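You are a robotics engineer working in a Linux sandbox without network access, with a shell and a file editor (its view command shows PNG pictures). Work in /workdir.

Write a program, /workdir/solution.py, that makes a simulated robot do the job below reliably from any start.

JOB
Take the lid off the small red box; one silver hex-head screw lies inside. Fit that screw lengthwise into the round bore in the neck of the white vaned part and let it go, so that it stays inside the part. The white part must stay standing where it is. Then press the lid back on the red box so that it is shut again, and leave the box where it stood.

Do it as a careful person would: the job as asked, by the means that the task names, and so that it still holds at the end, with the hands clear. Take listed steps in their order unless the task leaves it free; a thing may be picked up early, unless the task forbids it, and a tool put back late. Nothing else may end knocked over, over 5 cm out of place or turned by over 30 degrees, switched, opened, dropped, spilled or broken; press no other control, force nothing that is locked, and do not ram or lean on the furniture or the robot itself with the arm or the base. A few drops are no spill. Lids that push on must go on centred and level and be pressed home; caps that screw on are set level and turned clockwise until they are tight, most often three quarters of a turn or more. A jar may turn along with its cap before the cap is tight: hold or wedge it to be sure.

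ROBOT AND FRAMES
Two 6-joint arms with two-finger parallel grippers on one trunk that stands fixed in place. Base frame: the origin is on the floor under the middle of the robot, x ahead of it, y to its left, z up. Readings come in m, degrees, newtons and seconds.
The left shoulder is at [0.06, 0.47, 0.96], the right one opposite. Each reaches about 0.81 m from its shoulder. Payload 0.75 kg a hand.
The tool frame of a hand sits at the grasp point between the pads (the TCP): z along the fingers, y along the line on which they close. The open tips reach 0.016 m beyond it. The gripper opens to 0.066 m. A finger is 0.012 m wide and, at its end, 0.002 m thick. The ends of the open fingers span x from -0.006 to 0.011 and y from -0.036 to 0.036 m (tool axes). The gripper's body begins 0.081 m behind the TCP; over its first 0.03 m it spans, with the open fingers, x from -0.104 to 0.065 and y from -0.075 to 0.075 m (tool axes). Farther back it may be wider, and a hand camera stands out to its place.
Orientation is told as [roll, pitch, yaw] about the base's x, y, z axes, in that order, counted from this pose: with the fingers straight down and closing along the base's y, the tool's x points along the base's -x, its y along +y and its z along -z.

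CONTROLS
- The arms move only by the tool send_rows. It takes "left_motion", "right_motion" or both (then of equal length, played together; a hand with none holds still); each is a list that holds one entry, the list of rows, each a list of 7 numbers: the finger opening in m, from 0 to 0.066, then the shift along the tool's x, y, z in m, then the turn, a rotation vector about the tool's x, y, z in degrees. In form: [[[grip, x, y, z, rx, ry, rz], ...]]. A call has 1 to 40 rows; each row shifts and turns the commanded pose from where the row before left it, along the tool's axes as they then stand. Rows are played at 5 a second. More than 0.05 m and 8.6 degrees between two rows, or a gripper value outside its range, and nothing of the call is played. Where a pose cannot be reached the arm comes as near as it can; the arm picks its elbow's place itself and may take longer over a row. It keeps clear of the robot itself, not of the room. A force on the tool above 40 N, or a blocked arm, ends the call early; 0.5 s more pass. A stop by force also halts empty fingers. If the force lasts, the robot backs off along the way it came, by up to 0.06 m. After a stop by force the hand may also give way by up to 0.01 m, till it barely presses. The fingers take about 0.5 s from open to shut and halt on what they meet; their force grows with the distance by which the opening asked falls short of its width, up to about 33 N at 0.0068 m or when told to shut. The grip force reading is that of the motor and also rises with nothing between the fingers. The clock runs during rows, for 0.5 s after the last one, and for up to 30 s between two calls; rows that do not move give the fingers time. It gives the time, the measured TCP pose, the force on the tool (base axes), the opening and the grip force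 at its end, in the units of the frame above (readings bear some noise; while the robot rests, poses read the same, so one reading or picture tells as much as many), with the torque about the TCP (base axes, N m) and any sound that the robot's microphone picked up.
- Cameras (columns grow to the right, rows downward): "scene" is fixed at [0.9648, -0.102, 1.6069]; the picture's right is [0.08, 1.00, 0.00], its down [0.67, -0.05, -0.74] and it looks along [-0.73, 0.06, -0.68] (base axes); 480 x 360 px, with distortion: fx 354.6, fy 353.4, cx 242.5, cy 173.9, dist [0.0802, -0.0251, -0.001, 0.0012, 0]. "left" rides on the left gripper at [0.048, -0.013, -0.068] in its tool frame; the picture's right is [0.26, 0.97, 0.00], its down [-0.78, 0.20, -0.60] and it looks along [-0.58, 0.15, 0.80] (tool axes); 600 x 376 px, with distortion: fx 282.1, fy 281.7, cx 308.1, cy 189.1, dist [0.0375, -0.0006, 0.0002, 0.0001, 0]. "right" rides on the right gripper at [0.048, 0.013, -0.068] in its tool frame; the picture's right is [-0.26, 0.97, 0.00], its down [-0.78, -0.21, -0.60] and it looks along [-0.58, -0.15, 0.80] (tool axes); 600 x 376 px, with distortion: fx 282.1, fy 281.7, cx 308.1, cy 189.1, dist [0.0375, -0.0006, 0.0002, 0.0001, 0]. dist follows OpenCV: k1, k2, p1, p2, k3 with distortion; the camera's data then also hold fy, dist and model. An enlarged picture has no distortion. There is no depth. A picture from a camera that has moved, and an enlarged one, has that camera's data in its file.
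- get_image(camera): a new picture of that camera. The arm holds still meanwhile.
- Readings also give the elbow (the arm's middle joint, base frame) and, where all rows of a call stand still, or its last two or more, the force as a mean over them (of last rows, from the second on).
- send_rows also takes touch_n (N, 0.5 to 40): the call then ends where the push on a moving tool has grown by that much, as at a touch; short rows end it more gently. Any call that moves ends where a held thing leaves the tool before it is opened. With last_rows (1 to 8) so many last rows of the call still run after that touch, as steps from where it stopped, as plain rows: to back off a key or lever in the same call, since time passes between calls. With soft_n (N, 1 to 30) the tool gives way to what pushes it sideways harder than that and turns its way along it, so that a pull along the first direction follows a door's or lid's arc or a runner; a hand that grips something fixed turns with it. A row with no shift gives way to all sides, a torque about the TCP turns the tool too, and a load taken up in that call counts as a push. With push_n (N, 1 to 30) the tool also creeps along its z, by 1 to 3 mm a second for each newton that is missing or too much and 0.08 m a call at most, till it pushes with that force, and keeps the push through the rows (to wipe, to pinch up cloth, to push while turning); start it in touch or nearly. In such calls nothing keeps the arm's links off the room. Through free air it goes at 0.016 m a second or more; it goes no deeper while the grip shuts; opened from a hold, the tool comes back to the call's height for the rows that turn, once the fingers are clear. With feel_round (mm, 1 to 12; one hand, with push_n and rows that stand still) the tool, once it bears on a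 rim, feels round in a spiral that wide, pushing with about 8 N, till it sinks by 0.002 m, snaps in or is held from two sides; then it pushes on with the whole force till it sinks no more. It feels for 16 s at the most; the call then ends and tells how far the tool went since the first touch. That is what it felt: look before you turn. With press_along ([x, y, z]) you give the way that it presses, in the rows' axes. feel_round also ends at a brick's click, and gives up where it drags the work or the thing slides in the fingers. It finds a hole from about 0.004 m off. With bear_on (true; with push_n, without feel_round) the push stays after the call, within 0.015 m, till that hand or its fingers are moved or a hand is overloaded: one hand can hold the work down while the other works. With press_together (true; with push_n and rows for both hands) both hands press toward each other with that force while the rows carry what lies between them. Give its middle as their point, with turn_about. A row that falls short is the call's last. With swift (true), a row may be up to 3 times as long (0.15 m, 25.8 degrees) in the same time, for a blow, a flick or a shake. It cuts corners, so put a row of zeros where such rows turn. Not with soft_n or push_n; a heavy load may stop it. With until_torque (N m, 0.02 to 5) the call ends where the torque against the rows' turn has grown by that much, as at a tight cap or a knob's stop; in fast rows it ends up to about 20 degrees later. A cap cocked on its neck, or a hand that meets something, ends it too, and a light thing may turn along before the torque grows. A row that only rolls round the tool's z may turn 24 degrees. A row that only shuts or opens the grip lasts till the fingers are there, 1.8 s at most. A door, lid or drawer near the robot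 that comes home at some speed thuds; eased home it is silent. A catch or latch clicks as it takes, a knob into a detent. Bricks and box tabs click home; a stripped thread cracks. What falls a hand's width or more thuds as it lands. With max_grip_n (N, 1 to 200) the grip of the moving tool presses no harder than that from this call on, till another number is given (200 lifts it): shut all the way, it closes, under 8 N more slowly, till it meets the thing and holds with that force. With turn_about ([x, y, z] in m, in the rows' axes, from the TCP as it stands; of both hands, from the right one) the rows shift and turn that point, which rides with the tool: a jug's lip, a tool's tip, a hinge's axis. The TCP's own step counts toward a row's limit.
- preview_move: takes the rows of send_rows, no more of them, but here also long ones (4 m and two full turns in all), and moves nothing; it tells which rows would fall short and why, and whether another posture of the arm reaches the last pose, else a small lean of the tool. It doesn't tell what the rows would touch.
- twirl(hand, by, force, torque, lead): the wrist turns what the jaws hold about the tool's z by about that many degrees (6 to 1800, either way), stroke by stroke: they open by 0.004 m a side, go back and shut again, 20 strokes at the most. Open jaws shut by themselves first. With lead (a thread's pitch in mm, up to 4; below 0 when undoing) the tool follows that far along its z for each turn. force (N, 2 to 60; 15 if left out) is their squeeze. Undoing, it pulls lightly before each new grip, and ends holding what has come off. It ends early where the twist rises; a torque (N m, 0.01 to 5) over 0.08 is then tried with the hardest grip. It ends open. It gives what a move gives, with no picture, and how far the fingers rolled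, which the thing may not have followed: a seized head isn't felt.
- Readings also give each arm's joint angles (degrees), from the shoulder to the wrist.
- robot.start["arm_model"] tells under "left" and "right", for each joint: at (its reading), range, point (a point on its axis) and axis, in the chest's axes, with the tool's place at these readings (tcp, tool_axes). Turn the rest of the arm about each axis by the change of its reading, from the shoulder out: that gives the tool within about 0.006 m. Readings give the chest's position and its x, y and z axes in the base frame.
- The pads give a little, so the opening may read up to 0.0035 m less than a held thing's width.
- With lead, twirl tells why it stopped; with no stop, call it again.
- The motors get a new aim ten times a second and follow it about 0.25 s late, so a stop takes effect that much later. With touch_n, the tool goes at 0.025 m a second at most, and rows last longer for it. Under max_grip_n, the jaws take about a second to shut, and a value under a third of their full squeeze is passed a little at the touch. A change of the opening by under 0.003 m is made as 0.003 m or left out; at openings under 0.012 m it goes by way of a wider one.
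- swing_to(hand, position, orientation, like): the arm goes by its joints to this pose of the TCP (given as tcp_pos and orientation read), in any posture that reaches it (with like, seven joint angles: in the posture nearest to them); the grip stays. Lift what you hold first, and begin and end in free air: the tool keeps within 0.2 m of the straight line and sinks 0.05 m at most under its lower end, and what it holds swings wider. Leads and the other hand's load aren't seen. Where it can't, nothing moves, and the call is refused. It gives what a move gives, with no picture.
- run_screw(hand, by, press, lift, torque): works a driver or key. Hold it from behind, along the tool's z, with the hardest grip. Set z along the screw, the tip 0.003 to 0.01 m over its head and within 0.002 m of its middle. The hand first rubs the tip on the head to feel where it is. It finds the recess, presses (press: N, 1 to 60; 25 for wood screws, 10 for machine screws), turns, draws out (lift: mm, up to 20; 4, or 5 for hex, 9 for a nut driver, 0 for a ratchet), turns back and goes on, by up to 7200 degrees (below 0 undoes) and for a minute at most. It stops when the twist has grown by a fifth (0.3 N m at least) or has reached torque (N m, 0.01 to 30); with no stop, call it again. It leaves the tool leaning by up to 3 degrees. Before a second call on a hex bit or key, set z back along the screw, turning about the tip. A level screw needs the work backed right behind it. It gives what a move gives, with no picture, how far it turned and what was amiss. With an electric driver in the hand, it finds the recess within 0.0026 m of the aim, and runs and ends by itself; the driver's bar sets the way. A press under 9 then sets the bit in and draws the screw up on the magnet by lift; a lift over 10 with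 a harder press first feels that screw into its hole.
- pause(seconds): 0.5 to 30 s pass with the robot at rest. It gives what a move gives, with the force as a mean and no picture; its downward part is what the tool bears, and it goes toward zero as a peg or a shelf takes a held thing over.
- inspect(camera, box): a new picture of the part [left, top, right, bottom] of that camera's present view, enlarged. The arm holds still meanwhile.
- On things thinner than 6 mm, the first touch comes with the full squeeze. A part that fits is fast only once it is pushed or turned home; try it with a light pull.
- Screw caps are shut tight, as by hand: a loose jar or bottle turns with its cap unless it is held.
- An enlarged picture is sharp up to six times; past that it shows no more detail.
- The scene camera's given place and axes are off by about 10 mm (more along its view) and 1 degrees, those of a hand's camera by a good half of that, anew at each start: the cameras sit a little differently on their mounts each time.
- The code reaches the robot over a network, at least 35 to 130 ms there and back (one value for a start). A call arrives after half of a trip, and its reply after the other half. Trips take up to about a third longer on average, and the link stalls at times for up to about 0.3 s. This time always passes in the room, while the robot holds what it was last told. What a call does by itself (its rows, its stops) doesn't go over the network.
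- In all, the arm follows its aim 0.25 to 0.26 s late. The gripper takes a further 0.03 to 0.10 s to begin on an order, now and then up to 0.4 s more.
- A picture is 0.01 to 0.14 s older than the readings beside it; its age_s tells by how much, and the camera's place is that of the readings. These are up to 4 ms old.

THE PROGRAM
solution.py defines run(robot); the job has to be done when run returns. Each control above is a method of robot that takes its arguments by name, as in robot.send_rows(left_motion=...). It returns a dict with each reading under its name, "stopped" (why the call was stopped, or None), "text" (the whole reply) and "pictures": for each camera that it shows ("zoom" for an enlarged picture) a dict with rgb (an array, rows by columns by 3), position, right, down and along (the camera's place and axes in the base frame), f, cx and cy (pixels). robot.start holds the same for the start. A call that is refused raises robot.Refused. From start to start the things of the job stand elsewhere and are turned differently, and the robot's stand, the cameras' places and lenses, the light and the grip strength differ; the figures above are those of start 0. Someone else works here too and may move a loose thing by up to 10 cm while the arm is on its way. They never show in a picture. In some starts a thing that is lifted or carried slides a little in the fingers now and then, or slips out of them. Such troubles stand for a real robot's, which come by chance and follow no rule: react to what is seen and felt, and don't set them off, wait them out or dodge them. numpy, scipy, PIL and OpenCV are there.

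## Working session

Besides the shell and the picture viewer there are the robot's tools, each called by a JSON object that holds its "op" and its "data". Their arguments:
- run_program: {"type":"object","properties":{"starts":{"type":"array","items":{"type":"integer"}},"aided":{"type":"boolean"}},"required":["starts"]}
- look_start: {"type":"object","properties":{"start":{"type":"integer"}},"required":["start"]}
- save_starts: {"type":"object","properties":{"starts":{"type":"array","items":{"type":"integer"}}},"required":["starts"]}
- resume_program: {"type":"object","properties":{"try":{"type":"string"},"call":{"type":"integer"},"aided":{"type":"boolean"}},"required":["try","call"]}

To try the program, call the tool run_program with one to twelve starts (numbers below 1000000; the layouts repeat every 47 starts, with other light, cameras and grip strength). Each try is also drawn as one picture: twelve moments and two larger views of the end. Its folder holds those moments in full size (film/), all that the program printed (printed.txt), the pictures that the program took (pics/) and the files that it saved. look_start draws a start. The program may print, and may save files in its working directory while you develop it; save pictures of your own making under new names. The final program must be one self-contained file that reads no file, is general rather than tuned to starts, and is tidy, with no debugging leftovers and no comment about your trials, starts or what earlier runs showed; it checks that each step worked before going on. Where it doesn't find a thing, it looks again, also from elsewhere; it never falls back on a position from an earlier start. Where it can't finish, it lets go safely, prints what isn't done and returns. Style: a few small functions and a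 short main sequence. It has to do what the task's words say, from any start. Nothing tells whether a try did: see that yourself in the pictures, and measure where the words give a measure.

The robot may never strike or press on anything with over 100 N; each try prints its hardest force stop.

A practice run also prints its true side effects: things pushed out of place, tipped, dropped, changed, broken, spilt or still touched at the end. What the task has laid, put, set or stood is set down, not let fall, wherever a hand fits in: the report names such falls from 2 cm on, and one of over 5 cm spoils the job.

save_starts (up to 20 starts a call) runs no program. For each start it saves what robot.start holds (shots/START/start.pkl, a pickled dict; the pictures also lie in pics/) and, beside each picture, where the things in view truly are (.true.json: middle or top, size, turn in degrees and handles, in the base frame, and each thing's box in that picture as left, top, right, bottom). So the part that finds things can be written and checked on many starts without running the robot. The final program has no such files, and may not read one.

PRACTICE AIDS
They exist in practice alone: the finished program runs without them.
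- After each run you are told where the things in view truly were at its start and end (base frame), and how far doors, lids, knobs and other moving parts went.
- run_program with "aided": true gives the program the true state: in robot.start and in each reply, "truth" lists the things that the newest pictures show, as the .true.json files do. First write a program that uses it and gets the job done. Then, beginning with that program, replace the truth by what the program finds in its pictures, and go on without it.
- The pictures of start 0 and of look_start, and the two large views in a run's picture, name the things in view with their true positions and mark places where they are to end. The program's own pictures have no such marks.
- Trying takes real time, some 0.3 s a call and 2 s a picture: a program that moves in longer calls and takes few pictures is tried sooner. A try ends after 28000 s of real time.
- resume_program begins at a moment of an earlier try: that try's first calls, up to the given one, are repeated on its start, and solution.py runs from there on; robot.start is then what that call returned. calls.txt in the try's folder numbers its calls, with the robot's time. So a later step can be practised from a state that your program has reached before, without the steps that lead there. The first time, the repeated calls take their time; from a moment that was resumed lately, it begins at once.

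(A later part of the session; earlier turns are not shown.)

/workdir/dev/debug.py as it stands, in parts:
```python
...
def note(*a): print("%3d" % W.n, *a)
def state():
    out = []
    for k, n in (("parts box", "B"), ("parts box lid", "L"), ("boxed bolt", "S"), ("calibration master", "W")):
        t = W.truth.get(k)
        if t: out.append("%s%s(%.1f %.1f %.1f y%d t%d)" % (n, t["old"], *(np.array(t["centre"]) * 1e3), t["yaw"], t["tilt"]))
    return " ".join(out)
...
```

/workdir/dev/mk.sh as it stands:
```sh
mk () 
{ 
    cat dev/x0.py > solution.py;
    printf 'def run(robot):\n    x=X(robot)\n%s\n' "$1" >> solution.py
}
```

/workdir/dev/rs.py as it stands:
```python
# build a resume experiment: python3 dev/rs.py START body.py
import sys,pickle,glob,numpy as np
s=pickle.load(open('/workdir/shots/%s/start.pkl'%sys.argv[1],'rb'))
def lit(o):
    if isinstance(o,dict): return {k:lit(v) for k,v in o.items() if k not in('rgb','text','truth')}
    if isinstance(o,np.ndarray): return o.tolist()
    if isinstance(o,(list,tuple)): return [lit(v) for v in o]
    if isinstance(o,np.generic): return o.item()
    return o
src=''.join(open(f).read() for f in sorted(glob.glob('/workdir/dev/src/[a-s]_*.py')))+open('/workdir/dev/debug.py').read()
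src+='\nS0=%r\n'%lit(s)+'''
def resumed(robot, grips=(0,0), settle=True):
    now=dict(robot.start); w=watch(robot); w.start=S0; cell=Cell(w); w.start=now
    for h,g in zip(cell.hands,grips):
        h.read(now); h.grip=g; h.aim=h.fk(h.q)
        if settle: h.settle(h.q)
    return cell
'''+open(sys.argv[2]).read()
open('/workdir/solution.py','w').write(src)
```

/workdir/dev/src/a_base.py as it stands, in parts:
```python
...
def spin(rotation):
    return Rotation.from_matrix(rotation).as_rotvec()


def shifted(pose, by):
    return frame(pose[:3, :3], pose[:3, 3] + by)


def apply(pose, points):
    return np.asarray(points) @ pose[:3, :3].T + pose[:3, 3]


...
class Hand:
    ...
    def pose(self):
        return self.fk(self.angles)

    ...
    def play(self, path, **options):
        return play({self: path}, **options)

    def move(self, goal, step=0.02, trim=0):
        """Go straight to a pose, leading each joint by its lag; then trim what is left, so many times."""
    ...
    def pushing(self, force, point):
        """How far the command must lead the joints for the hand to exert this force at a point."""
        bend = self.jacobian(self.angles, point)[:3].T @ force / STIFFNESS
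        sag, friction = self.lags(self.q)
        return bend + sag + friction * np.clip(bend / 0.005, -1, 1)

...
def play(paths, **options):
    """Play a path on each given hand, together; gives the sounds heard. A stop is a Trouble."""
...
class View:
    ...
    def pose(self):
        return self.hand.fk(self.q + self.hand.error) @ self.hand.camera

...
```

```bash
cd /workdir; for r in 045 047 046 050; do echo == $r; cut -c1-170 runs/${r}_start1/printed.txt | head -16;  sed -n '/^def run(robot):/,$p' runs/${r}_start1/solution.py | tail -14 | grep -v "^S0" | cut -c1-200 | tail -9; done
```

```text
== 045
  6 at B(381.0 -112.0 803.0 y-90 t0) L(381.0 -112.0 836.0 y-90 t0) W(433.0 131.0 860.0 y160 t0)
  7 4.0  [ 0.2 -1.3  1.9] [1.6 0.9 0.7] [ 0.3 -0.2  0.2] B(383.0 -111.0 803.0 y-90 t0) L(383.0 -111.0 836.0 y-90 t0) W(433.0 131.0 860.0 y160 t0)
  8 8  [ 1.4 -0.9  2.8] [4.6 1.2 2.1] [ 0.6 -0.7  0.7] B(386.0 -110.0 805.0 y-89 t1) L(386.0 -110.0 838.0 y-89 t1) W(433.0 131.0 860.0 y160 t0)
  9 up  [ 1.4 -0.9  2.8] [5.3 0.6 2.3] [ 0.7 -0.8  0.6] B(387.0 -111.0 805.0 y-89 t1) L(387.0 -111.0 838.0 y-89 t1) W(433.0 131.0 860.0 y160 t0)
 10 up  [ 1.4 -0.9  2.8] [6.2 0.5 2.5] [ 0.6 -0.9  0.5] B(388.0 -111.0 805.0 y-89 t1) L(388.0 -111.0 838.0 y-89 t1) W(433.0 131.0 860.0 y160 t0)
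 11 up  [ 1.4 -0.9  2.8] [6.1 0.4 3.6] [ 0.5 -0.9  0.6] B(388.0 -111.0 806.0 y-89 t1) L(388.0 -111.0 839.0 y-89 t1) W(433.0 131.0 860.0 y160 t0)
 12 up  [ 1.4 -0.9  2.8] [5.9 0.4 4.8] [ 0.4 -0.8  0.5] B(388.0 -111.0 808.0 y-89 t1) L(388.0 -111.0 840.0 y-89 t1) W(433.0 131.0 860.0 y160 t0)
 13 up  [ 1.4 -0.9  2.8] [6.1 0.3 6. ] [ 0.3 -0.7  0.5] B(388.0 -112.0 809.0 y-89 t1) L(388.0 -111.0 841.0 y-89 t1) W(433.0 131.0 860.0 y160 t0)
 14 up  [ 1.4 -0.9  2.8] [6.  0.1 6.9] [ 0.2 -0.7  0.5] B(388.0 -112.0 810.0 y-89 t1) L(388.0 -111.0 842.0 y-89 t1) W(433.0 131.0 860.0 y160 t0)
 15 up  [ 1.4 -0.9  2.8] [ 6.4  5.3 19.7] [ 1.6 -1.3  0.4] B(387.0 -115.0 817.0 y-87 t15) L(387.0 -106.0 848.0 y-87 t15) W(433.0 131.0 860.0 y160 t0)
 16 up  [ 1.4 -0.9  2.8] [ 6.5  5.5 20.8] [ 1.5 -1.2  0.4] B(388.0 -115.0 818.0 y-87 t15) L(387.0 -106.0 850.0 y-87 t15) W(433.0 131.0 860.0 y160 t0)
 17 up  [ 1.4 -0.9  2.8] [ 6.4  5.5 21.1] [ 1.5 -1.2  0.4] B(388.0 -115.0 818.0 y-87 t15) L(387.0 -106.0 850.0 y-87 t15) W(433.0 131.0 860.0 y160 t0)
 18 up  [ 1.4 -0.9  2.8] [ 6.9  5.7 23. ] [ 1.5 -1.2  0.4] B(388.0 -115.0 820.0 y-87 t15) L(387.0 -106.0 852.0 y-87 t15) W(433.0 131.0 860.0 y160 t0)
 19 up  [ 1.4 -0.9  2.8] [ 6.3  5.9 24.3] [ 1.4 -1.   0.2] B(387.0 -115.0 821.0 y-87 t15) L(387.0 -106.0 853.0 y-87 t15) W(433.0 131.0 860.0 y160 t0)
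 20 up  [ 1.4 -0.9  2.8] [ 6.5  5.7 25.8] [ 1.4 -1.1  0.2] B(387.0 -115.0 823.0 y-87 t15) L(387.0 -106.0 854.0 y-87 t15) W(433.0 131.0 860.0 y160 t0)
    def show(*a): note(*a,(apply(B.pose,TIP)-point)*1e3,(A.pose-a1)[:3,3]*1e3,np.degrees(spin(A.pose[:3,:3]@a1[:3,:3].T)),state())
    for push in (N/2,N):
        force=-push*Y
        heard=play({h:np.linspace(h.command,rest[h]+h.pushing(s*force,point),3)[1:] for h,s in ((A,-1),(B,1))})
        show(push,heard)
        if 'pop' in heard: return
    for i in range(12):
        heard=A.play([A.ik(shifted(A.aim,0.002*Z),A.q)]); show('up',heard)
        if 'pop' in heard: return
== 047
  7 at B(382.0 -111.0 802.0 y-90 t0) L(382.0 -111.0 835.0 y-90 t0) W(433.0 131.0 860.0 y160 t0)
  8 4.0 -4 -1  [0.5 0.  0.5] [0.3 0.4 0. ] [ 0.1 -0.1  0.1] B(382.0 -110.0 802.0 y-90 t0) L(382.0 -110.0 835.0 y-90 t0) W(433.0 131.0 860.0 y160 t0)
  9 8 -6 -2  [ 0.9 -0.1  1.1] [0.4 0.5 0.1] [ 0.2 -0.1  0.1] B(382.0 -110.0 802.0 y-90 t0) L(382.0 -110.0 835.0 y-90 t0) W(433.0 131.0 860.0 y160 t0)
 10 8 -4 -2  [ 1.7 -0.1  1.5] [0.7 0.4 0.2] [ 0.2 -0.2  0.1] B(383.0 -110.0 802.0 y-90 t0) L(383.0 -110.0 835.0 y-90 t0) W(433.0 131.0 860.0 y160 t0)
 11 8 -2 -2  [ 2.1 -0.1  1.7] [1.7 0.5 0.3] [ 0.2 -0.3  0.2] B(384.0 -110.0 803.0 y-89 t0) L(384.0 -110.0 835.0 y-89 t0) W(433.0 131.0 860.0 y160 t0)
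 12 8 -1 -2  [ 2.6 -0.1  1.9] [3.6 0.2 0.6] [ 0.3 -0.6  0.4] B(386.0 -110.0 803.0 y-89 t0) L(386.0 -110.0 836.0 y-89 t0) W(433.0 131.0 860.0 y160 t0)
 13 8 0 -2  [ 2.8 -0.1  2. ] [ 4.5 -0.3  0.9] [ 0.4 -0.7  0.3] B(387.0 -110.0 803.0 y-89 t1) L(387.0 -111.0 836.0 y-89 t1) W(433.0 131.0 860.0 y160 t0)
 14 8 1 -2  [ 3.1 -0.2  2.1] [ 4.9 -0.3  1.3] [ 0.5 -0.8  0.4] B(387.0 -110.0 803.0 y-89 t1) L(387.0 -111.0 836.0 y-89 t1) W(433.0 131.0 860.0 y160 t0)
 15 8 2 -2  [ 3.1 -0.1  2. ] [ 6.  -0.2  1.5] [ 0.6 -0.9  0.3] B(389.0 -110.0 804.0 y-89 t1) L(388.0 -111.0 837.0 y-89 t1) W(433.0 131.0 860.0 y160 t0)
 16 8 3 -2  [3.6 0.1 2.1] [7.1 0.1 2.6] [ 0.7 -1.   0.2] B(390.0 -110.0 805.0 y-89 t1) L(389.0 -110.0 838.0 y-89 t1) W(433.0 131.0 860.0 y160 t0)
 17 8 4 -2  [3.8 0.2 2.1] [7.4 0.2 3.1] [ 0.8 -1.1  0.4] B(390.0 -110.0 805.0 y-89 t1) L(390.0 -110.0 838.0 y-89 t1) W(433.0 131.0 860.0 y160 t0)
 18 8 5 -2  [4.1 0.3 2. ] [8.2 0.6 3.7] [ 0.8 -1.3  0.4] B(391.0 -110.0 806.0 y-89 t1) L(390.0 -110.0 839.0 y-89 t1) W(433.0 131.0 860.0 y160 t0)
   TEXT 19 stopped in row 2 (right hand): the held thing left the tool; the commanded pose is now the measured one
Traceback (most recent call last):
== 046
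  5 at B(381.0 -112.0 803.0 y-90 t0) L(381.0 -112.0 836.0 y-90 t0) W(433.0 131.0 860.0 y160 t0)
  6 2.0  [-0.  -1.7  1.3] [ 0.6  0.5 -0. ] [ 0.2 -0.1 -0.1] B(382.0 -111.0 803.0 y-90 t0) L(382.0 -111.0 836.0 y-90 t0) W(433.0 131.0 860.0 y160 t0)
  7 4  [ 0.6 -1.3  1.7] [1.2 0.8 0.3] [ 0.3 -0.2  0.1] B(383.0 -111.0 803.0 y-90 t0) L(383.0 -111.0 836.0 y-90 t0) W(433.0 131.0 860.0 y160 t0)
  8 up  [ 0.6 -1.3  1.7] [1.5 0.8 0.6] [ 0.3 -0.3  0.1] B(383.0 -111.0 803.0 y-90 t0) L(383.0 -111.0 836.0 y-90 t0) W(433.0 131.0 860.0 y160 t0)
  9 up  [ 0.6 -1.3  1.7] [1.7 0.7 1.6] [ 0.2 -0.3  0.1] B(383.0 -111.0 804.0 y-90 t0) L(383.0 -111.0 837.0 y-90 t0) W(433.0 131.0 860.0 y160 t0)
 10 up  [ 0.6 -1.3  1.7] [2.  0.7 2.5] [ 0.2 -0.2  0.1] B(383.0 -111.0 805.0 y-90 t0) L(383.0 -111.0 838.0 y-90 t0) W(433.0 131.0 860.0 y160 t0)
 11 up  [ 0.6 -1.3  1.7] [1.8 0.7 3.5] [ 0.1 -0.2  0.1] B(383.0 -111.0 806.0 y-90 t0) L(383.0 -111.0 839.0 y-90 t0) W(433.0 131.0 860.0 y160 t0)
 12 up  [ 0.6 -1.3  1.7] [2.1 0.6 4.2] [-0.  -0.1  0.1] B(383.0 -111.0 807.0 y-90 t0) L(383.0 -111.0 840.0 y-90 t0) W(433.0 131.0 860.0 y160 t0)
 13 up  [ 0.6 -1.3  1.7] [1.9 0.1 5.3] [-0.  -0.   0.1] B(383.0 -111.0 808.0 y-90 t1) L(383.0 -111.0 841.0 y-90 t0) W(433.0 131.0 860.0 y160 t0)
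 14 up  [ 0.6 -1.3  1.7] [2.  0.2 6.1] [-0.1  0.   0.1] B(383.0 -111.0 809.0 y-90 t1) L(383.0 -111.0 842.0 y-90 t1) W(433.0 131.0 860.0 y160 t0)
 15 up  [ 0.6 -1.3  1.7] [2.  0.6 7.2] [-0.2  0.1  0.1] B(383.0 -112.0 810.0 y-90 t1) L(383.0 -111.0 843.0 y-90 t1) W(433.0 131.0 860.0 y160 t0)
 16 up  [ 0.6 -1.3  1.7] [2.  0.2 8.9] [-0.3  0.2  0.1] B(383.0 -112.0 812.0 y-90 t1) L(383.0 -111.0 844.0 y-90 t1) W(433.0 131.0 860.0 y160 t0)
 17 up  [ 0.6 -1.3  1.7] [ 0.9  3.3 16.7] [ 0.5 -0.3  0.2] B(382.0 -114.0 812.0 y-89 t10) L(382.0 -109.0 845.0 y-89 t10) W(433.0 131.0 860.0 y160 t0)
   TEXT 18 heard: pop
 18 up heard: pop [ 0.6 -1.3  1.7] [ 0.9  4.3 18.4] [ 0.8 -0.4  0.1] B(382.0 -115.0 812.0 y-88 t11) L(382.0 -108.0 846.0 y-89 t10) W(433.0 131.0 860.0 y160 t0)
    def show(*a): note(*a,(apply(B.pose,TIP)-point)*1e3,(A.pose-a1)[:3,3]*1e3,np.degrees(spin(A.pose[:3,:3]@a1[:3,:3].T)),state())
    for push in (N/2,N):
        force=-push*Y
        heard=play({h:np.linspace(h.command,rest[h]+h.pushing(s*force,point),3)[1:] for h,s in ((A,-1),(B,1))})
        show(push,heard)
        if 'pop' in heard: return
    for i in range(12):
        heard=A.play([A.ik(shifted(A.aim,0.002*Z),A.q)]); show('up',heard)
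        if 'pop' in heard: return
== 050
  7 at B(382.0 -111.0 802.0 y-90 t0) L(382.0 -111.0 835.0 y-90 t0) W(433.0 131.0 860.0 y160 t0)
  8 3.5 -3 -2  [-1.7 -0.8 -0.2] [ 0.1  0.8 -0.1] [ 0.1 -0.1  0.1] B(382.0 -110.0 802.0 y-90 t0) L(382.0 -110.0 835.0 y-90 t0) W(433.0 131.0 860.0 y160 t0)
  9 7 -3 -4  [-3.2  0.8 -7.9] [0.5 2.3 0.2] [ 0.4 -0.2  0.3] B(383.0 -108.0 803.0 y-89 t0) L(383.0 -109.0 836.0 y-89 t0) W(433.0 131.0 860.0 y160 t0)
 10 7 -3 -5  [ -4.6   1.  -11.6] [0.5 2.6 0.3] [ 0.4 -0.2  0.5] B(383.0 -108.0 803.0 y-89 t0) L(383.0 -108.0 836.0 y-89 t0) W(433.0 131.0 860.0 y160 t0)
 11 7 -3 -6  [ -5.9   1.8 -13.9] [0.4 3.2 0.3] [ 0.5 -0.2  0.6] B(383.0 -107.0 803.0 y-89 t0) L(383.0 -108.0 836.0 y-89 t0) W(433.0 131.0 860.0 y160 t0)
 12 7 -1 -6  [ -6.2   2.1 -14.6] [1.2 3.6 0.3] [ 0.6 -0.5  0.5] B(384.0 -107.0 803.0 y-89 t0) L(384.0 -107.0 836.0 y-89 t0) W(433.0 131.0 860.0 y160 t0)
 13 7 0 -6  [ -6.    2.5 -15.1] [2.3 3.8 0.8] [ 0.7 -0.8  0.6] B(385.0 -107.0 803.0 y-89 t1) L(384.0 -107.0 836.0 y-89 t1) W(433.0 131.0 860.0 y160 t0)
 14 7 1 -6  [ -5.6   3.1 -15.5] [2.8 4.2 1.2] [ 0.9 -0.9  0.6] B(385.0 -106.0 803.0 y-89 t1) L(385.0 -106.0 836.0 y-89 t1) W(433.0 131.0 860.0 y160 t0)
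 15 7 2 -6  [ -5.5   3.4 -15.9] [3.3 4.7 2.5] [ 0.9 -0.9  0.7] B(386.0 -106.0 805.0 y-89 t1) L(385.0 -106.0 838.0 y-89 t1) W(433.0 131.0 860.0 y160 t0)
 16 7 3 -6  [ -4.8   4.3 -16.3] [5.3 4.9 4.7] [ 1.4 -1.4  0.8] B(388.0 -105.0 807.0 y-89 t1) L(388.0 -105.0 840.0 y-89 t1) W(433.0 131.0 860.0 y160 t0)
 17 7 4 -6  [ -4.8   4.6 -16.7] [5.4 5.  5.1] [ 1.4 -1.4  0.8] B(388.0 -105.0 807.0 y-89 t1) L(388.0 -105.0 840.0 y-89 t1) W(433.0 131.0 860.0 y160 t0)
 18 7 5 -6  [ -4.8   4.7 -17. ] [5.7 5.3 5.8] [ 1.5 -1.4  0.8] B(388.0 -104.0 808.0 y-89 t1) L(388.0 -105.0 841.0 y-89 t1) W(433.0 131.0 860.0 y160 t0)
 19 7 6 -6  [ -8.6   2.8 -17.4] [ 4.1 12.8 13.3] [ 3.1 -2.   0.3] B(384.0 -103.0 811.0 y-84 t9) L(384.0 -98.0 843.0 y-84 t9) W(433.0 131.0 860.0 y160 t0)
    B.move(shifted(b0,0.010*Y+0.004*Z),0.005); A.move(shifted(a0,-0.003*Z),0.004,trim=1)
    B.move(shifted(b0,0.002*Y+0.002*Z),0.004,trim=1); note('at',state())
    rest={h:h.q for h in cell.hands}; point=apply(B.pose,TIP); a1=A.pose
    def show(*a): note(*a,(apply(B.pose,TIP)-point)*1e3,(A.pose-a1)[:3,3]*1e3,np.degrees(spin(A.pose[:3,:3]@a1[:3,:3].T)),state())
    for push,a,b in [(N/2,-3,-2),(N,-3,-4),(N,-3,-5),(N,-3,-6)]+[(N,a,-6) for a in (-1,0,1,2,3,4,5,6)]:
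        f={A:push*Y+a*Z,B:-push*Y+b*Z}
        heard=play({h:np.linspace(h.command,rest[h]+h.pushing(f[h],point),3)[1:] for h in f})
        show(push,a,b,heard)
        if 'pop' in heard: return
```

```bash
cd /workdir; grep -h -E "pull|located|gripped" runs/025_start1/printed.txt | cut -c1-200; for r in 032 036 039 030 033 042; do echo == $r; cut -c1-200 runs/${r}_start1/printed.txt | head -9; done; for d in runs/01[589]_*; do echo $d; grep -h -i -E "pull|pop|push" $d/printed.txt | cut -c1-200 | head -8; done
```

```text
 47   located box right [-1.1  0.9] -0.2 [ 0.  -0.1 -0.   0.4  0.1 -0. ] ('off', array([ 1.8, -1.5]))
 54   gripped 0.049 B(380.0 -109.0 803.0 y-90 t0) L(380.0 -109.0 836.0 y-90 t0) W(433.0 131.0 860.0 y160 t0)
 58   located box left [0.8 0.8] 2.6 [-0.1  0.   0.1  0.2  0.5  0.3] ('off', array([ 2.5, -2.6]))
 64   pull 5 0  [3.7 0.3 2.2] [ 4.  -2.1  2.2] B(384.0 -112.0 805.0 y-89 t0) L(384.0 -111.0 838.0 y-89 t0) W(433.0 131.0 860.0 y160 t0)
 65   pull 7 1.5  [5.3 0.9 2.8] [ 5.5 -1.7  3. ] B(386.0 -111.0 806.0 y-89 t1) L(385.0 -111.0 838.0 y-89 t1) W(433.0 131.0 860.0 y160 t0)
 66   pull 9 3  [ 5.5  2.1 -0.2] [ 7.2 -0.4  3.9] B(388.0 -110.0 806.0 y-89 t1) L(387.0 -110.0 839.0 y-89 t1) W(433.0 131.0 860.0 y160 t0)
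 67   pull 11 4.5  [ 4.8  4.1 -7.7] [8.6 1.5 4.7] B(389.0 -108.0 806.0 y-89 t1) L(388.0 -108.0 839.0 y-89 t1) W(433.0 131.0 860.0 y160 t0)
 68   pull 13 6  [  3.3   5.  -13. ] [9.6 3.4 6.4] B(391.0 -107.0 807.0 y-89 t3) L(390.0 -106.0 840.0 y-89 t2) W(433.0 131.0 860.0 y160 t0)
== 032
 l (0, 0, 0) r (0, 4, 0) |L [-0.1 -0.4  0.7] [-1.7  9.7 -6.9] |R [ 1.1 -0.4  1.9] [-12.2 -20.1  -1.8] box(384 -113 806 y-90 t1) lid(384 -112 839 y-90 t1) [] 
 l (0, 0, 0) r (0, 4, 0) |L [1.4 0.1 0.8] [-1.5 10.2 -7.7] |R [3.1 0.5 1.3] [-12.5 -24.2  -0.6] box(386 -112 806 y-90 t1) lid(386 -112 839 y-90 t1) [] 
 l (0, 0, 0) r (0, 4, 0) |L [3.3 1.3 1.2] [ 0.3 10.9 -6.5] |R [5.3 1.8 1.2] [-14.2 -26.9  -0.5] box(388 -111 806 y-90 t1) lid(388 -110 838 y-90 t1) [] 
 l (0, 0, 0) r (0, 4, 0) |L [5.1 2.5 1.5] [ 1.4 11.3 -5.7] |R [7.2 3.2 0.3] [-13.2 -29.6   0.1] box(390 -110 805 y-90 t2) lid(390 -109 838 y-90 t2) [] 
 l (0, 0, 0) r (0, 4, 0) |L [4.5 2.7 0.5] [ 0.7  9.4 -6.7] |R [ 6.3 11.3  2.9] [ -0.9 -14.    4.4] box(389 -111 802 y-87 t0) lid(389 -101 840 y-89 t1) ['heard: pop'] 
== 036
 l (0, 0, 0) r (0, 3, 3) |L [-0.6 -0.8  0.8] [-1.1 10.1 -6.7] |R [-0.1 -0.9  1.5] [ -9.1 -16.3  -3.6] box(382 -113 806 y-90 t1) lid(382 -113 839 y-90 t1) [] 
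 l (0, 0, 0) r (0, 3, 3) |L [ 0.3 -0.7  1.4] [-2.1  9.8 -7.2] |R [ 1.9 -0.3  5.7] [-11.1 -20.5  -1.9] box(385 -113 810 y-90 t1) lid(385 -113 843 y-90 t1) [] 
 l (0, 0, 0) r (0, 3, 3) |L [-1.5 -2.5  1.9] [-1.9  8.5 -7.3] |R [ 4.3  4.7 11.8] [ -9.5 -17.6  -0.1] box(391 -115 812 y-79 t10) lid(390 -108 846 y-92 t10) ['heard: pop'] 
== 039
 l (0, -3, 0) r (0, 3, 0) |L [ 2.1 -2.   3.2] [-3.4 16.3 -4.7] |R [ 0.7 -2.   0.2] [-11.4 -19.8  -2.2] box(383 -115 805 y-90 t1) lid(383 -114 838 y-90 t1) [] 
 l (0, -3, 0) r (0, 3, 0) |L [ 3.8 -2.9  4.5] [-6.4 20.4 -2.7] |R [ 3.5 -2.5  1.7] [-13.  -24.8  -0.6] box(386 -115 806 y-90 t1) lid(386 -115 839 y-90 t1) [] 
 l (0, -3, 0) r (0, 3, 0) |L [ 6.1 -6.5  8. ] [-4.8 19.5  1.3] |R [10.5 -3.7  1.7] [  2.4 -13.    4.6] box(394 -119 805 y-82 t2) lid(393 -116 839 y-90 t2) ['heard: pop'] 
== 030
 l (0, 0, 0) r (0, 4, 0) |L [-0.1 -0.5  0. ] [-8.1 17.3  6. ] |R [1.7 1.  2.8] [-10.2 -16.5  -1.2] box(384 -113 803 y-86 t1) lid(384 -112 838 y-90 t0) ['heard: pop'] 
== 033
 l (0, -3, 0) r (0, 0, 0) |L [ 1.8 -1.  -1.3] [-7.8 21.6  6.8] |R [ 0.7 -1.   0. ] [ 2.4 -1.8 -0.4] box(383 -114 803 y-90 t0) lid(383 -114 835 y-90 t0) [] 
 l (0, -3, 0) r (0, 0, 0) |L [ 2.9 -1.9 -2.8] [-8.9 22.   6.3] |R [ 1.3 -1.8  0.2] [ 3.4 -2.   1.3] box(384 -115 803 y-90 t0) lid(384 -115 835 y-90 t0) [] 
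 l (0, -3, 0) r (0, 0, 0) |L [ 4.  -3.  -3.8] [-9.  24.5  5.1] |R [ 1.8 -2.9  0.1] [ 2.8 -3.3  0.5] box(385 -116 803 y-90 t0) lid(385 -116 836 y-90 t0) [] 
 l (0, -3, 0) r (0, 0, 0) |L [ 5.3 -4.8 -4.2] [-8.8 26.6  6.2] |R [ 2.8 -4.2  0.3] [ 2.8 -4.1  2.8] box(385 -117 803 y-90 t0) lid(385 -117 836 y-90 t0) [] 
 l (0, -3, 0) r (0, 0, 0) |L [ 6.8 -5.8 -5.6] [-9.1 27.5  6.8] |R [ 3.5 -4.9  0.2] [ 3.1 -4.9  2.1] box(386 -118 803 y-90 t0) lid(386 -118 836 y-90 t1) [] 
 l (0, -3, 0) r (0, 0, 0) |L [ 8.4 -7.3 -7.1] [-9.1 29.7  7.5] |R [ 4.4 -6.5  0.3] [ 3.8 -5.5  3.8] box(387 -120 803 y-90 t1) lid(387 -119 836 y-90 t1) [] 
 l (0, -3, 0) r (0, 0, 0) |L [ 9.7 -8.6 -8.5] [-9.8 32.3  6.9] |R [ 5.2 -7.8  0.5] [ 4.3 -7.4  5. ] box(388 -121 803 y-90 t1) lid(388 -121 836 y-90 t1) [] 
 l (0, -3, 0) r (0, 0, 0) |L [11.1 -9.8 -9.8] [-10.2  32.5   6.7] |R [ 5.9 -8.8  0.7] [ 3.4 -6.8  4.6] box(388 -122 803 y-90 t1) lid(388 -122 836 y-90 t1) [] 
== 042
  8 at B(381.0 -112.0 803.0 y-90 t0) L(381.0 -112.0 836.0 y-90 t0) W(433.0 131.0 860.0 y160 t0)
  9 2  [ 0.2 -0.1  0.2] [ 0.2  1.9 -0.1] B(382.0 -110.0 803.0 y-90 t0) L(382.0 -110.0 836.0 y-90 t0) W(433.0 131.0 860.0 y160 t0)
 10 3  [ 0.2 -1.   1. ] [ 1.1  1.3 -0.1] B(383.0 -110.0 803.0 y-89 t0) L(382.0 -110.0 836.0 y-89 t0) W(433.0 131.0 860.0 y160 t0)
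 11 4  [ 0.1 -1.6  1.5] [1.9 1.3 0.7] B(383.0 -110.0 803.0 y-89 t0) L(383.0 -110.0 836.0 y-89 t0) W(433.0 131.0 860.0 y160 t0)
 12 5  [ 1.4 -1.3  2.7] [3.6 1.2 1.1] B(385.0 -110.0 804.0 y-89 t1) L(385.0 -110.0 837.0 y-89 t1) W(433.0 131.0 860.0 y160 t0)
 13 6  [ 2.2 -1.4  3. ] [4.3 1.4 2.2] B(386.0 -110.0 805.0 y-89 t1) L(386.0 -110.0 838.0 y-89 t1) W(433.0 131.0 860.0 y160 t0)
 14 7  [ 3.  -1.4  3.7] [5.1 1.4 2.5] B(387.0 -110.0 805.0 y-89 t1) L(387.0 -110.0 838.0 y-89 t1) W(433.0 131.0 860.0 y160 t0)
 15 8  [ 3.8 -1.6  4.9] [5.5 1.3 2.8] B(387.0 -110.0 805.0 y-88 t1) L(387.0 -110.0 838.0 y-88 t1) W(433.0 131.0 860.0 y160 t0)
 16 10  [ 4.1 -1.8  5.3] [7.1 1.8 2.9] B(389.0 -110.0 805.0 y-88 t1) L(388.0 -109.0 838.0 y-88 t1) W(433.0 131.0 860.0 y160 t0)
runs/015_start1
   r 21.8 p [ 384.4 -110.3  844.3] o [ 0.4 -0.2 -0.5] err 0 f [ -2.  -14.1  -3.6] w 0.049 26.5 heard: pop
   l 21.8 p [378.5 -41.2 824.9] o [  46.9  -46.2 -115. ] err 0 f [-5.4 16.6 -4. ] w 0.0 20.5 heard: pop
runs/018_start1
(8, 0, 0) ('r', [391.7, -107.9, 850.3], [1.7, -1.3, -0.6], [-3.5, -15.3, -5.2], [-0.52, 0.1, 0.05]) ('l', [384.9, -36.9, 823.2], '', [-0.4, 11.7, -5.3], [0.46, 0.06, 0.12]) ['pop']
runs/019_start1
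(5, 0) [ 0.1 -5.   0.2] 1.3 tip [ 0.3 59.8  9.9] [ 0.9 -5.1  2.3] [-0.3  5.1 -1.2] ([381, -109, 802], -90, 0) ([381, -108, 836], -90, 0) ['pop']
```

```bash
cd /workdir; tail -6 runs/035_start1/calls.txt; sed -n '/^def run/,$p' runs/035_start1/solution.py; . dev/mk.sh; mk "    for i in range(4):
        if x.go(pad=10): break"
```

```text
74 189.1 s send_rows
75 189.2 s get_image
76 189.9 s send_rows
77 190.0 s get_image
78 190.8 s send_rows
79 190.8 s get_image
def run(robot):
    x=X(robot)
    for i in range(16):
        p=x.go(r=(0,0.5,0),n=1,pad=0)
        robot.get_image(camera='left')
        if p: break
```

{"op": "resume_program", "data": {"try": "035_start1", "call": 77, "aided": true}}

```text
start 1: the program ran to its end; ended at 193 s after 1 calls; force stops 0; side effects: red box is still touched; red box/cap is still touched; picture: runs/057_start1/film.png
truly, at the start (base frame, m): parts box middle [0.38, -0.11, 0.802], turned -90.0 degrees; calibration master middle [0.433, 0.131, 0.86], turned 160.0 degrees; parts box lid middle [0.38, -0.11, 0.835], turned -90.0 degrees; wing nut middle [0.32, 0.24, 0.79], turned -90.0 degrees; swirler casting middle [0.56, -0.135, 0.86], turned 170.0 degrees; swirler casting middle [0.57, 0.005, 0.86], turned -170.0 degrees
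truly, at the end (base frame, m): parts box middle [0.384, -0.114, 0.803], turned -89.0 degrees; calibration master middle [0.433, 0.131, 0.86], turned 160.0 degrees; parts box lid middle [0.384, -0.113, 0.837], turned -90.0 degrees; swirler casting middle [0.56, -0.135, 0.86], turned 170.0 degrees; swirler casting middle [0.57, 0.005, 0.86], turned -170.0 degrees; wing nut middle [0.32, 0.24, 0.79], turned -90.0 degrees; blue component rack middle [0.735, -0.185, 0.83], turned -90.0 degrees; swirler casting middle [0.735, -0.308, 0.864], turned 180.0 degrees
 l (0, 0, 0) r (0, 0, 0) |L [ 0.  -0.3 -0.2] [-4.2 12.2  5.1] |R [0.2 0.6 0.6] [ -5.7 -10.6  -0.1] w0.0 g20 box(384 -114 803 y-89 t0) lid(384 -113 837 y-90 t0) ['heard: pop']
```

```bash
cd /workdir; . dev/mk.sh; mk "    for i in range(8):
        if x.go(r=(0,0,0.5)): break"
```

```text
(no output)
```

{"op": "resume_program", "data": {"try": "035_start1", "call": 77, "aided": true}}

```text
start 1: the program ran to its end; ended at 191 s after 1 calls; force stops 0; side effects: red box is still touched; red box/cap is still touched; picture: runs/058_start1/film.png
truly, at the start (base frame, m): parts box middle [0.38, -0.11, 0.802], turned -90.0 degrees; calibration master middle [0.433, 0.131, 0.86], turned 160.0 degrees; parts box lid middle [0.38, -0.11, 0.835], turned -90.0 degrees; wing nut middle [0.32, 0.24, 0.79], turned -90.0 degrees; swirler casting middle [0.56, -0.135, 0.86], turned 170.0 degrees; swirler casting middle [0.57, 0.005, 0.86], turned -170.0 degrees
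truly, at the end (base frame, m): parts box middle [0.384, -0.114, 0.803], turned -90.0 degrees; calibration master middle [0.433, 0.131, 0.86], turned 160.0 degrees; parts box lid middle [0.384, -0.113, 0.837], turned -90.0 degrees; swirler casting middle [0.56, -0.135, 0.86], turned 170.0 degrees; swirler casting middle [0.57, 0.005, 0.86], turned -170.0 degrees; wing nut middle [0.32, 0.24, 0.79], turned -90.0 degrees; blue component rack middle [0.735, -0.185, 0.83], turned -90.0 degrees
 l (0, 0, 0) r (0, 0, 0.5) |L [-0.1 -0.2  0. ] [-6.  12.6  5.1] |R [0.2 0.4 0.3] [ -7.2 -13.   -0.6] w0.0 g20 box(384 -114 803 y-90 t0) lid(384 -113 837 y-90 t0) ['heard: pop']
```

```bash
cd /workdir; . dev/mk.sh; mk "    for i in range(8):
        if x.go(l=(0,-0.5,0)): break"
```

```text
(no output)
```

{"op": "resume_program", "data": {"try": "035_start1", "call": 77, "aided": true}}

```text
start 1: the program ran to its end; ended at 192 s after 2 calls; force stops 0; side effects: red box is still touched; red box/cap is still touched; picture: runs/059_start1/film.png
truly, at the start (base frame, m): parts box middle [0.38, -0.11, 0.802], turned -90.0 degrees; calibration master middle [0.433, 0.131, 0.86], turned 160.0 degrees; parts box lid middle [0.38, -0.11, 0.835], turned -90.0 degrees; wing nut middle [0.32, 0.24, 0.79], turned -90.0 degrees; swirler casting middle [0.56, -0.135, 0.86], turned 170.0 degrees; swirler casting middle [0.57, 0.005, 0.86], turned -170.0 degrees
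truly, at the end (base frame, m): parts box middle [0.384, -0.114, 0.803], turned -90.0 degrees; calibration master middle [0.433, 0.131, 0.86], turned 160.0 degrees; parts box lid middle [0.384, -0.113, 0.837], turned -90.0 degrees; swirler casting middle [0.56, -0.135, 0.86], turned 170.0 degrees; swirler casting middle [0.57, 0.005, 0.86], turned -170.0 degrees; wing nut middle [0.32, 0.24, 0.79], turned -90.0 degrees; blue component rack middle [0.735, -0.185, 0.83], turned -90.0 degrees; swirler casting middle [0.735, -0.308, 0.864], turned 180.0 degrees
 l (0, -0.5, 0) r (0, 0, 0) |L [ 0.2  0.  -0.2] [-6.7 16.3  5.6] |R [0.2 0.1 0.1] [ -7.8 -13.9  -0.6] w0.0 g20 box(384 -114 804 y-90 t0) lid(384 -114 837 y-90 t0) [] 
 l (0, -0.5, 0) r (0, 0, 0) |L [-0.1 -0.4 -0.2] [-6.2 14.6  5.7] |R [0.3 0.5 0.4] [ -6.4 -12.3  -0.2] w0.0 g21 box(384 -114 803 y-90 t0) lid(384 -113 837 y-90 t0) ['heard: pop']
```

```bash
cd /workdir; . dev/mk.sh; mk "    for i in range(8):
        if x.go(r=(0,0.7,-1.5)): break"
```

```text
(no output)
```

{"op": "resume_program", "data": {"try": "035_start1", "call": 77, "aided": true}}

```text
start 1: the program ran to its end; ended at 191 s after 1 calls; force stops 0; side effects: red box is still touched; red box/cap is still touched; picture: runs/060_start1/film.png
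truly, at the start (base frame, m): parts box middle [0.38, -0.11, 0.802], turned -90.0 degrees; calibration master middle [0.433, 0.131, 0.86], turned 160.0 degrees; parts box lid middle [0.38, -0.11, 0.835], turned -90.0 degrees; wing nut middle [0.32, 0.24, 0.79], turned -90.0 degrees; swirler casting middle [0.56, -0.135, 0.86], turned 170.0 degrees; swirler casting middle [0.57, 0.005, 0.86], turned -170.0 degrees
truly, at the end (base frame, m): parts box middle [0.384, -0.114, 0.803], turned -89.0 degrees; calibration master middle [0.433, 0.131, 0.86], turned 160.0 degrees; parts box lid middle [0.384, -0.113, 0.837], turned -90.0 degrees; swirler casting middle [0.56, -0.135, 0.86], turned 170.0 degrees; swirler casting middle [0.57, 0.005, 0.86], turned -170.0 degrees; wing nut middle [0.32, 0.24, 0.79], turned -90.0 degrees; blue component rack middle [0.735, -0.185, 0.83], turned -90.0 degrees; swirler casting middle [0.735, -0.308, 0.864], turned 180.0 degrees
 l (0, 0, 0) r (0, 0.7, -1.5) |L [-0.1 -0.2  0. ] [-5.1 13.2  5. ] |R [0.5 0.6 0.8] [ -9.4 -16.1  -0.5] w0.0 g21 box(384 -114 803 y-89 t0) lid(384 -113 837 y-90 t0) ['heard: pop']
```

```bash
cd /workdir; . dev/mk.sh; mk "    for i in range(5):
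        if x.go(pad=15): break"
```

```text
(no output)
```

{"op": "resume_program", "data": {"try": "035_start1", "call": 73, "aided": true}}

```text
start 1: the program ran to its end; ended at 192 s after 1 calls; force stops 0; side effects: red box is still touched; red box/cap is still touched; picture: runs/061_start1/film.png
truly, at the start (base frame, m): parts box middle [0.38, -0.11, 0.802], turned -90.0 degrees; calibration master middle [0.433, 0.131, 0.86], turned 160.0 degrees; parts box lid middle [0.38, -0.11, 0.835], turned -90.0 degrees; wing nut middle [0.32, 0.24, 0.79], turned -90.0 degrees; swirler casting middle [0.56, -0.135, 0.86], turned 170.0 degrees; swirler casting middle [0.57, 0.005, 0.86], turned -170.0 degrees
truly, at the end (base frame, m): parts box middle [0.384, -0.114, 0.803], turned -89.0 degrees; calibration master middle [0.433, 0.131, 0.86], turned 160.0 degrees; parts box lid middle [0.384, -0.114, 0.837], turned -90.0 degrees; swirler casting middle [0.56, -0.135, 0.86], turned 170.0 degrees; swirler casting middle [0.57, 0.005, 0.86], turned -170.0 degrees; wing nut middle [0.32, 0.24, 0.79], turned -90.0 degrees; blue component rack middle [0.735, -0.185, 0.83], turned -90.0 degrees; swirler casting middle [0.735, -0.308, 0.864], turned 180.0 degrees
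 l (0, 0, 0) r (0, 0, 0) |L [ 0.  -0.5 -0.1] [-5.3 12.3  4. ] |R [1.  0.5 1.2] [ -8.3 -11.6   0.4] w0.0 g20 box(384 -114 803 y-89 t0) lid(384 -114 837 y-90 t0) ['heard: pop']
```

```bash
cd /workdir; . dev/mk.sh; mk "    for i in range(6):
        if x.go(r=(0,0,1)): break"
```

```text
(no output)
```

{"op": "resume_program", "data": {"try": "035_start1", "call": 73, "aided": true}}

```text
start 1: the program ran to its end; ended at 194 s after 6 calls; force stops 0; side effects: red box is still touched; red box/cap is still touched; picture: runs/062_start1/film.png
truly, at the start (base frame, m): parts box middle [0.38, -0.11, 0.802], turned -90.0 degrees; calibration master middle [0.433, 0.131, 0.86], turned 160.0 degrees; parts box lid middle [0.38, -0.11, 0.835], turned -90.0 degrees; wing nut middle [0.32, 0.24, 0.79], turned -90.0 degrees; swirler casting middle [0.56, -0.135, 0.86], turned 170.0 degrees; swirler casting middle [0.57, 0.005, 0.86], turned -170.0 degrees
truly, at the end (base frame, m): parts box middle [0.382, -0.115, 0.804], turned -90.0 degrees; calibration master middle [0.433, 0.131, 0.86], turned 160.0 degrees; parts box lid middle [0.383, -0.115, 0.837], turned -90.0 degrees; swirler casting middle [0.56, -0.135, 0.86], turned 170.0 degrees; swirler casting middle [0.57, 0.005, 0.86], turned -170.0 degrees; wing nut middle [0.32, 0.24, 0.79], turned -90.0 degrees; blue component rack middle [0.735, -0.185, 0.83], turned -90.0 degrees
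 l (0, 0, 0) r (0, 0, 1) |L [ 0.1 -0.1  0.1] [-5.6 13.8  5.3] |R [ 0.2 -0.2  0.8] [ -6.7 -10.9  -0.8] w0.0 g21 box(383 -114 804 y-90 t0) lid(383 -114 836 y-90 t0) [] 
 l (0, 0, 0) r (0, 0, 1) |L [ 0.1 -0.2  0. ] [-4.7 12.6  4. ] |R [ 0.3 -0.3  0.9] [ -6.4 -10.6  -0.4] w0.0 g20 box(383 -114 804 y-90 t0) lid(383 -114 837 y-90 t0) [] 
 l (0, 0, 0) r (0, 0, 1) |L [ 0.1 -0.4  0. ] [-5.1 10.9  4.7] |R [ 0.2 -0.5  1.1] [ -7.2 -10.9  -0.7] w0.0 g20 box(383 -114 804 y-90 t1) lid(383 -114 837 y-90 t0) [] 
 l (0, 0, 0) r (0, 0, 1) |L [ 0.  -0.4  0. ] [-4.  11.3  4.3] |R [ 0.  -0.6  1.3] [-5.  -8.1 -2.2] w0.0 g20 box(383 -115 804 y-90 t1) lid(383 -114 837 y-90 t1) [] 
 l (0, 0, 0) r (0, 0, 1) |L [-0.2 -0.6  0. ] [-5.3 10.7  3.8] |R [-0.2 -0.7  1.4] [-2.7 -7.8 -0.5] w0.0 g20 box(382 -115 804 y-90 t1) lid(383 -115 837 y-90 t1) [] 
 l (0, 0, 0) r (0, 0, 1) |L [-0.2 -0.7  0. ] [-3.9 10.2  3.5] |R [-0.2 -0.8  1.6] [-3.6 -6.8 -1.6] w0.0 g20 box(382 -115 804 y-90 t1) lid(383 -115 837 y-90 t1) []
```

```bash
cd /workdir; . dev/mk.sh; mk "    for i in range(6):
        if x.go(l=(0,-1,0)): break"
```

```text
(no output)
```

{"op": "resume_program", "data": {"try": "035_start1", "call": 73, "aided": true}}

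```text
start 1: the program ran to its end; ended at 191 s after 3 calls; force stops 0; side effects: red box is still touched; red box/cap is still touched; picture: runs/063_start1/film.png
truly, at the start (base frame, m): parts box middle [0.38, -0.11, 0.802], turned -90.0 degrees; calibration master middle [0.433, 0.131, 0.86], turned 160.0 degrees; parts box lid middle [0.38, -0.11, 0.835], turned -90.0 degrees; wing nut middle [0.32, 0.24, 0.79], turned -90.0 degrees; swirler casting middle [0.56, -0.135, 0.86], turned 170.0 degrees; swirler casting middle [0.57, 0.005, 0.86], turned -170.0 degrees
truly, at the end (base frame, m): parts box middle [0.384, -0.115, 0.803], turned -90.0 degrees; calibration master middle [0.433, 0.131, 0.86], turned 160.0 degrees; parts box lid middle [0.384, -0.114, 0.837], turned -90.0 degrees; swirler casting middle [0.56, -0.135, 0.86], turned 170.0 degrees; swirler casting middle [0.57, 0.005, 0.86], turned -170.0 degrees; wing nut middle [0.32, 0.24, 0.79], turned -90.0 degrees; blue component rack middle [0.735, -0.185, 0.83], turned -90.0 degrees; swirler casting middle [0.735, -0.308, 0.864], turned 180.0 degrees
 l (0, -1, 0) r (0, 0, 0) |L [ 0.3  0.3 -0.7] [-7.7 20.1  6.7] |R [0.4 0.1 0.7] [ -9.9 -15.   -0.5] w0.0 g21 box(383 -114 804 y-90 t0) lid(383 -114 836 y-90 t0) [] 
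 l (0, -1, 0) r (0, 0, 0) |L [ 0.4  0.1 -0.6] [-7.2 18.8  5.8] |R [ 0.8 -0.1  0.8] [ -9.8 -14.   -0.4] w0.0 g20 box(384 -114 804 y-90 t0) lid(384 -114 837 y-90 t0) [] 
 l (0, -1, 0) r (0, 0, 0) |L [ 0.1 -0.8 -1.9] [-8.  20.2  7.3] |R [ 1.1 -0.1  1.2] [ -7.1 -13.1   0.5] w0.0 g20 box(384 -115 803 y-90 t0) lid(384 -114 837 y-90 t0) ['heard: pop']
```

```bash
cd /workdir; cat > dev/t.py <<'E'
def run(robot):
    cell=resumed(robot); B,A=cell.hands
    a0,b0=A.pose,B.pose
    B.move(shifted(b0,0.010*Y+0.004*Z),0.005); A.move(shifted(a0,-0.003*Z),0.004,trim=1)
    B.move(shifted(b0,0.002*Y+0.002*Z),0.004,trim=1); note('at',state())
    rest={h:h.q for h in cell.hands}; point=apply(B.pose,TIP); a1=A.pose
    def show(*a): note(*a,(apply(B.pose,TIP)-point)*1e3,(A.pose-a1)[:3,3]*1e3,np.degrees(spin(A.pose[:3,:3]@a1[:3,:3].T)),state())
    for push in range(4,26,2):
        f={A:(push*Y-DN*push*Z,a1[:3,3]),B:(-push*Y,point)}
        heard=play({h:np.linspace(h.command,rest[h]+h.pushing(*f[h]),3)[1:] for h in f})
        show(push,heard)
        if 'pop' in heard: return
DN=0.35
E
python3 dev/rs.py 1 dev/t.py
```

```text
(no output)
```

{"op": "resume_program", "data": {"try": "022_start1", "call": 63, "aided": true}}

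```text
start 1: the program crashed; ended at 199 s after 15 calls; force stops 1, the hardest at 40 N; side effects: red box is still touched; red box/cap is still touched; picture: runs/064_start1/film.png
truly, at the start (base frame, m): parts box middle [0.38, -0.11, 0.802], turned -90.0 degrees; calibration master middle [0.433, 0.131, 0.86], turned 160.0 degrees; parts box lid middle [0.38, -0.11, 0.835], turned -90.0 degrees; wing nut middle [0.32, 0.24, 0.79], turned -90.0 degrees; swirler casting middle [0.56, -0.135, 0.86], turned 170.0 degrees; swirler casting middle [0.57, 0.005, 0.86], turned -170.0 degrees
truly, at the end (base frame, m): parts box middle [0.388, -0.112, 0.803], turned -90.0 degrees; calibration master middle [0.433, 0.131, 0.86], turned 160.0 degrees; parts box lid middle [0.388, -0.112, 0.835], turned -90.0 degrees; swirler casting middle [0.56, -0.135, 0.86], turned 170.0 degrees; swirler casting middle [0.57, 0.005, 0.86], turned -170.0 degrees; wing nut middle [0.32, 0.24, 0.79], turned -90.0 degrees; blue component rack middle [0.735, -0.185, 0.83], turned -90.0 degrees; swirler casting middle [0.735, -0.308, 0.864], turned 180.0 degrees
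  7 at B(382.0 -112.0 802.0 y-90 t0) L(382.0 -112.0 835.0 y-90 t0) W(433.0 131.0 860.0 y160 t0)
  8 4  [-0.1 -1.9  2. ] [1.  1.  0.5] [ 0.2 -0.2 -0. ] B(383.0 -111.0 803.0 y-90 t0) L(383.0 -111.0 836.0 y-90 t0) W(433.0 131.0 860.0 y160 t0)
  9 6  [ 1.3 -1.5  2.8] [1.8 1.1 0.8] [ 0.4 -0.4  0.1] B(384.0 -111.0 803.0 y-90 t0) L(384.0 -111.0 836.0 y-90 t0) W(433.0 131.0 860.0 y160 t0)
 10 8  [ 1.5 -1.8  3.3] [2.3 0.8 0.6] [ 0.3 -0.5  0.2] B(385.0 -111.0 803.0 y-90 t0) L(385.0 -111.0 836.0 y-90 t0) W(433.0 131.0 860.0 y160 t0)
 11 10  [ 2.3 -2.2  4.5] [2.9 0.9 0.1] [ 0.2 -0.5  0.2] B(386.0 -112.0 802.0 y-90 t0) L(385.0 -112.0 835.0 y-90 t0) W(433.0 131.0 860.0 y160 t0)
 12 12  [ 4.6 -1.9  6.5] [3.9 1.  0.1] [ 0.4 -0.7  0.1] B(386.0 -111.0 802.0 y-90 t0) L(386.0 -111.0 835.0 y-90 t0) W(433.0 131.0 860.0 y160 t0)
 13 14  [ 5.8 -1.9  7.9] [4.3 1.  0.2] [ 0.4 -0.8 -0.1] B(387.0 -111.0 802.0 y-90 t0) L(387.0 -111.0 835.0 y-90 t0) W(433.0 131.0 860.0 y160 t0)
 14 16  [ 6.  -2.1  8.4] [4.6 0.7 0.3] [ 0.4 -0.8 -0.1] B(387.0 -111.0 802.0 y-90 t0) L(387.0 -111.0 835.0 y-90 t0) W(433.0 131.0 860.0 y160 t0)
   TEXT 15 stops so far: 1, the hardest at 40 N
   TEXT 15 stopped in row 2 (right hand): the force on the tool passed its limit at 40 N (the readings are from after the stop); the commanded pose is now the measured one
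Traceback (most recent call last):
  File "solution.py", line 1257, in run
    heard=play({h:np.linspace(h.command,rest[h]+h.pushing(*f[h]),3)[1:] for h in f})
  File "solution.py", line 261, in play
    raise Trouble(reply["stopped"])
<run_path>.Trouble: stopped in row 2 (right hand): the force on the tool passed its limit at 40 N (the readings are from after the stop); the commanded pose is now the measured one
```

```bash
cd /workdir; sed -i 's/^DN=0.35/DN=0.0/; s/range(4,26,2)/range(4,20,2)/; s/B:(-push\*Y,point)/B:(-push*Y-0.1*push*Z,point)/' dev/t.py; python3 dev/rs.py 1 dev/t.py
```

```text
(no output)
```

{"op": "resume_program", "data": {"try": "022_start1", "call": 63, "aided": true}}

```text
start 1: the program ran to its end; ended at 198 s after 15 calls; force stops 0; side effects: red box is still touched; red box/cap is still touched; picture: runs/065_start1/film.png
truly, at the start (base frame, m): parts box middle [0.38, -0.11, 0.802], turned -90.0 degrees; calibration master middle [0.433, 0.131, 0.86], turned 160.0 degrees; parts box lid middle [0.38, -0.11, 0.835], turned -90.0 degrees; wing nut middle [0.32, 0.24, 0.79], turned -90.0 degrees; swirler casting middle [0.56, -0.135, 0.86], turned 170.0 degrees; swirler casting middle [0.57, 0.005, 0.86], turned -170.0 degrees
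truly, at the end (base frame, m): parts box middle [0.392, -0.112, 0.805], turned -89.0 degrees; calibration master middle [0.433, 0.131, 0.86], turned 160.0 degrees; parts box lid middle [0.391, -0.111, 0.838], turned -89.0 degrees; swirler casting middle [0.56, -0.135, 0.86], turned 170.0 degrees; swirler casting middle [0.57, 0.005, 0.86], turned -170.0 degrees; wing nut middle [0.32, 0.24, 0.79], turned -90.0 degrees; blue component rack middle [0.735, -0.185, 0.83], turned -90.0 degrees; swirler casting middle [0.735, -0.308, 0.864], turned 180.0 degrees
  7 at B(382.0 -112.0 802.0 y-90 t0) L(382.0 -112.0 835.0 y-90 t0) W(433.0 131.0 860.0 y160 t0)
  8 4  [-0.2 -0.8  1.1] [2.2 1.4 1.8] [ 0.3 -0.5  0.2] B(385.0 -111.0 804.0 y-90 t0) L(385.0 -111.0 837.0 y-90 t0) W(433.0 131.0 860.0 y160 t0)
  9 6  [ 1.1 -1.1  2.4] [4.1 1.1 1.9] [ 0.6 -0.7  0.2] B(387.0 -111.0 804.0 y-90 t1) L(387.0 -111.0 837.0 y-90 t1) W(433.0 131.0 860.0 y160 t0)
 10 8  [ 1.8 -1.3  3.4] [4.5 0.9 2.1] [ 0.5 -0.8  0.2] B(387.0 -111.0 804.0 y-90 t1) L(387.0 -111.0 837.0 y-90 t1) W(433.0 131.0 860.0 y160 t0)
 11 10  [ 2.  -1.3  3.5] [6.1 1.  2. ] [ 0.7 -1.   0.5] B(389.0 -111.0 804.0 y-89 t1) L(389.0 -111.0 837.0 y-89 t1) W(433.0 131.0 860.0 y160 t0)
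 12 12  [ 2.6 -1.1  4.1] [6.4 1.  2.2] [ 0.7 -1.   0.2] B(389.0 -111.0 805.0 y-90 t1) L(389.0 -111.0 838.0 y-90 t1) W(433.0 131.0 860.0 y160 t0)
 13 14  [ 3.2 -1.5  5.2] [7.2 0.8 2.9] [ 0.7 -1.3  0.3] B(390.0 -111.0 805.0 y-89 t1) L(390.0 -111.0 838.0 y-90 t1) W(433.0 131.0 860.0 y160 t0)
 14 16  [ 3.3 -1.7  5.6] [7.8 0.8 2.9] [ 0.8 -1.5  0.4] B(391.0 -112.0 805.0 y-89 t1) L(390.0 -111.0 838.0 y-89 t1) W(433.0 131.0 860.0 y160 t0)
 15 18  [ 4.2 -1.4  6.3] [8.2 0.9 3.2] [ 0.8 -1.6  0.4] B(392.0 -112.0 805.0 y-89 t2) L(391.0 -111.0 838.0 y-89 t2) W(433.0 131.0 860.0 y160 t0)
```

```bash
cd /workdir; cat runs/045_start1/calls.txt | sed -n 1,12p; . dev/mk.sh; mk "    for i in range(9):
        p=x.go(r=(0,0,2),pad=0)
        if i in (0,3,5,6): robot.get_image(camera='left')
        if i==5: robot.inspect(camera='scene',box=[80,180,240,320])
        if p: break"
```

```text
1 1.7 s swing_to
2 3.1 s swing_to
3 8.7 s send_rows
4 8.8 s get_image
5 12.2 s send_rows
6 12.2 s get_image
7 15.0 s send_rows
8 15.1 s get_image
9 16.6 s send_rows
10 22.7 s send_rows
11 22.7 s get_image
12 26.1 s send_rows
```

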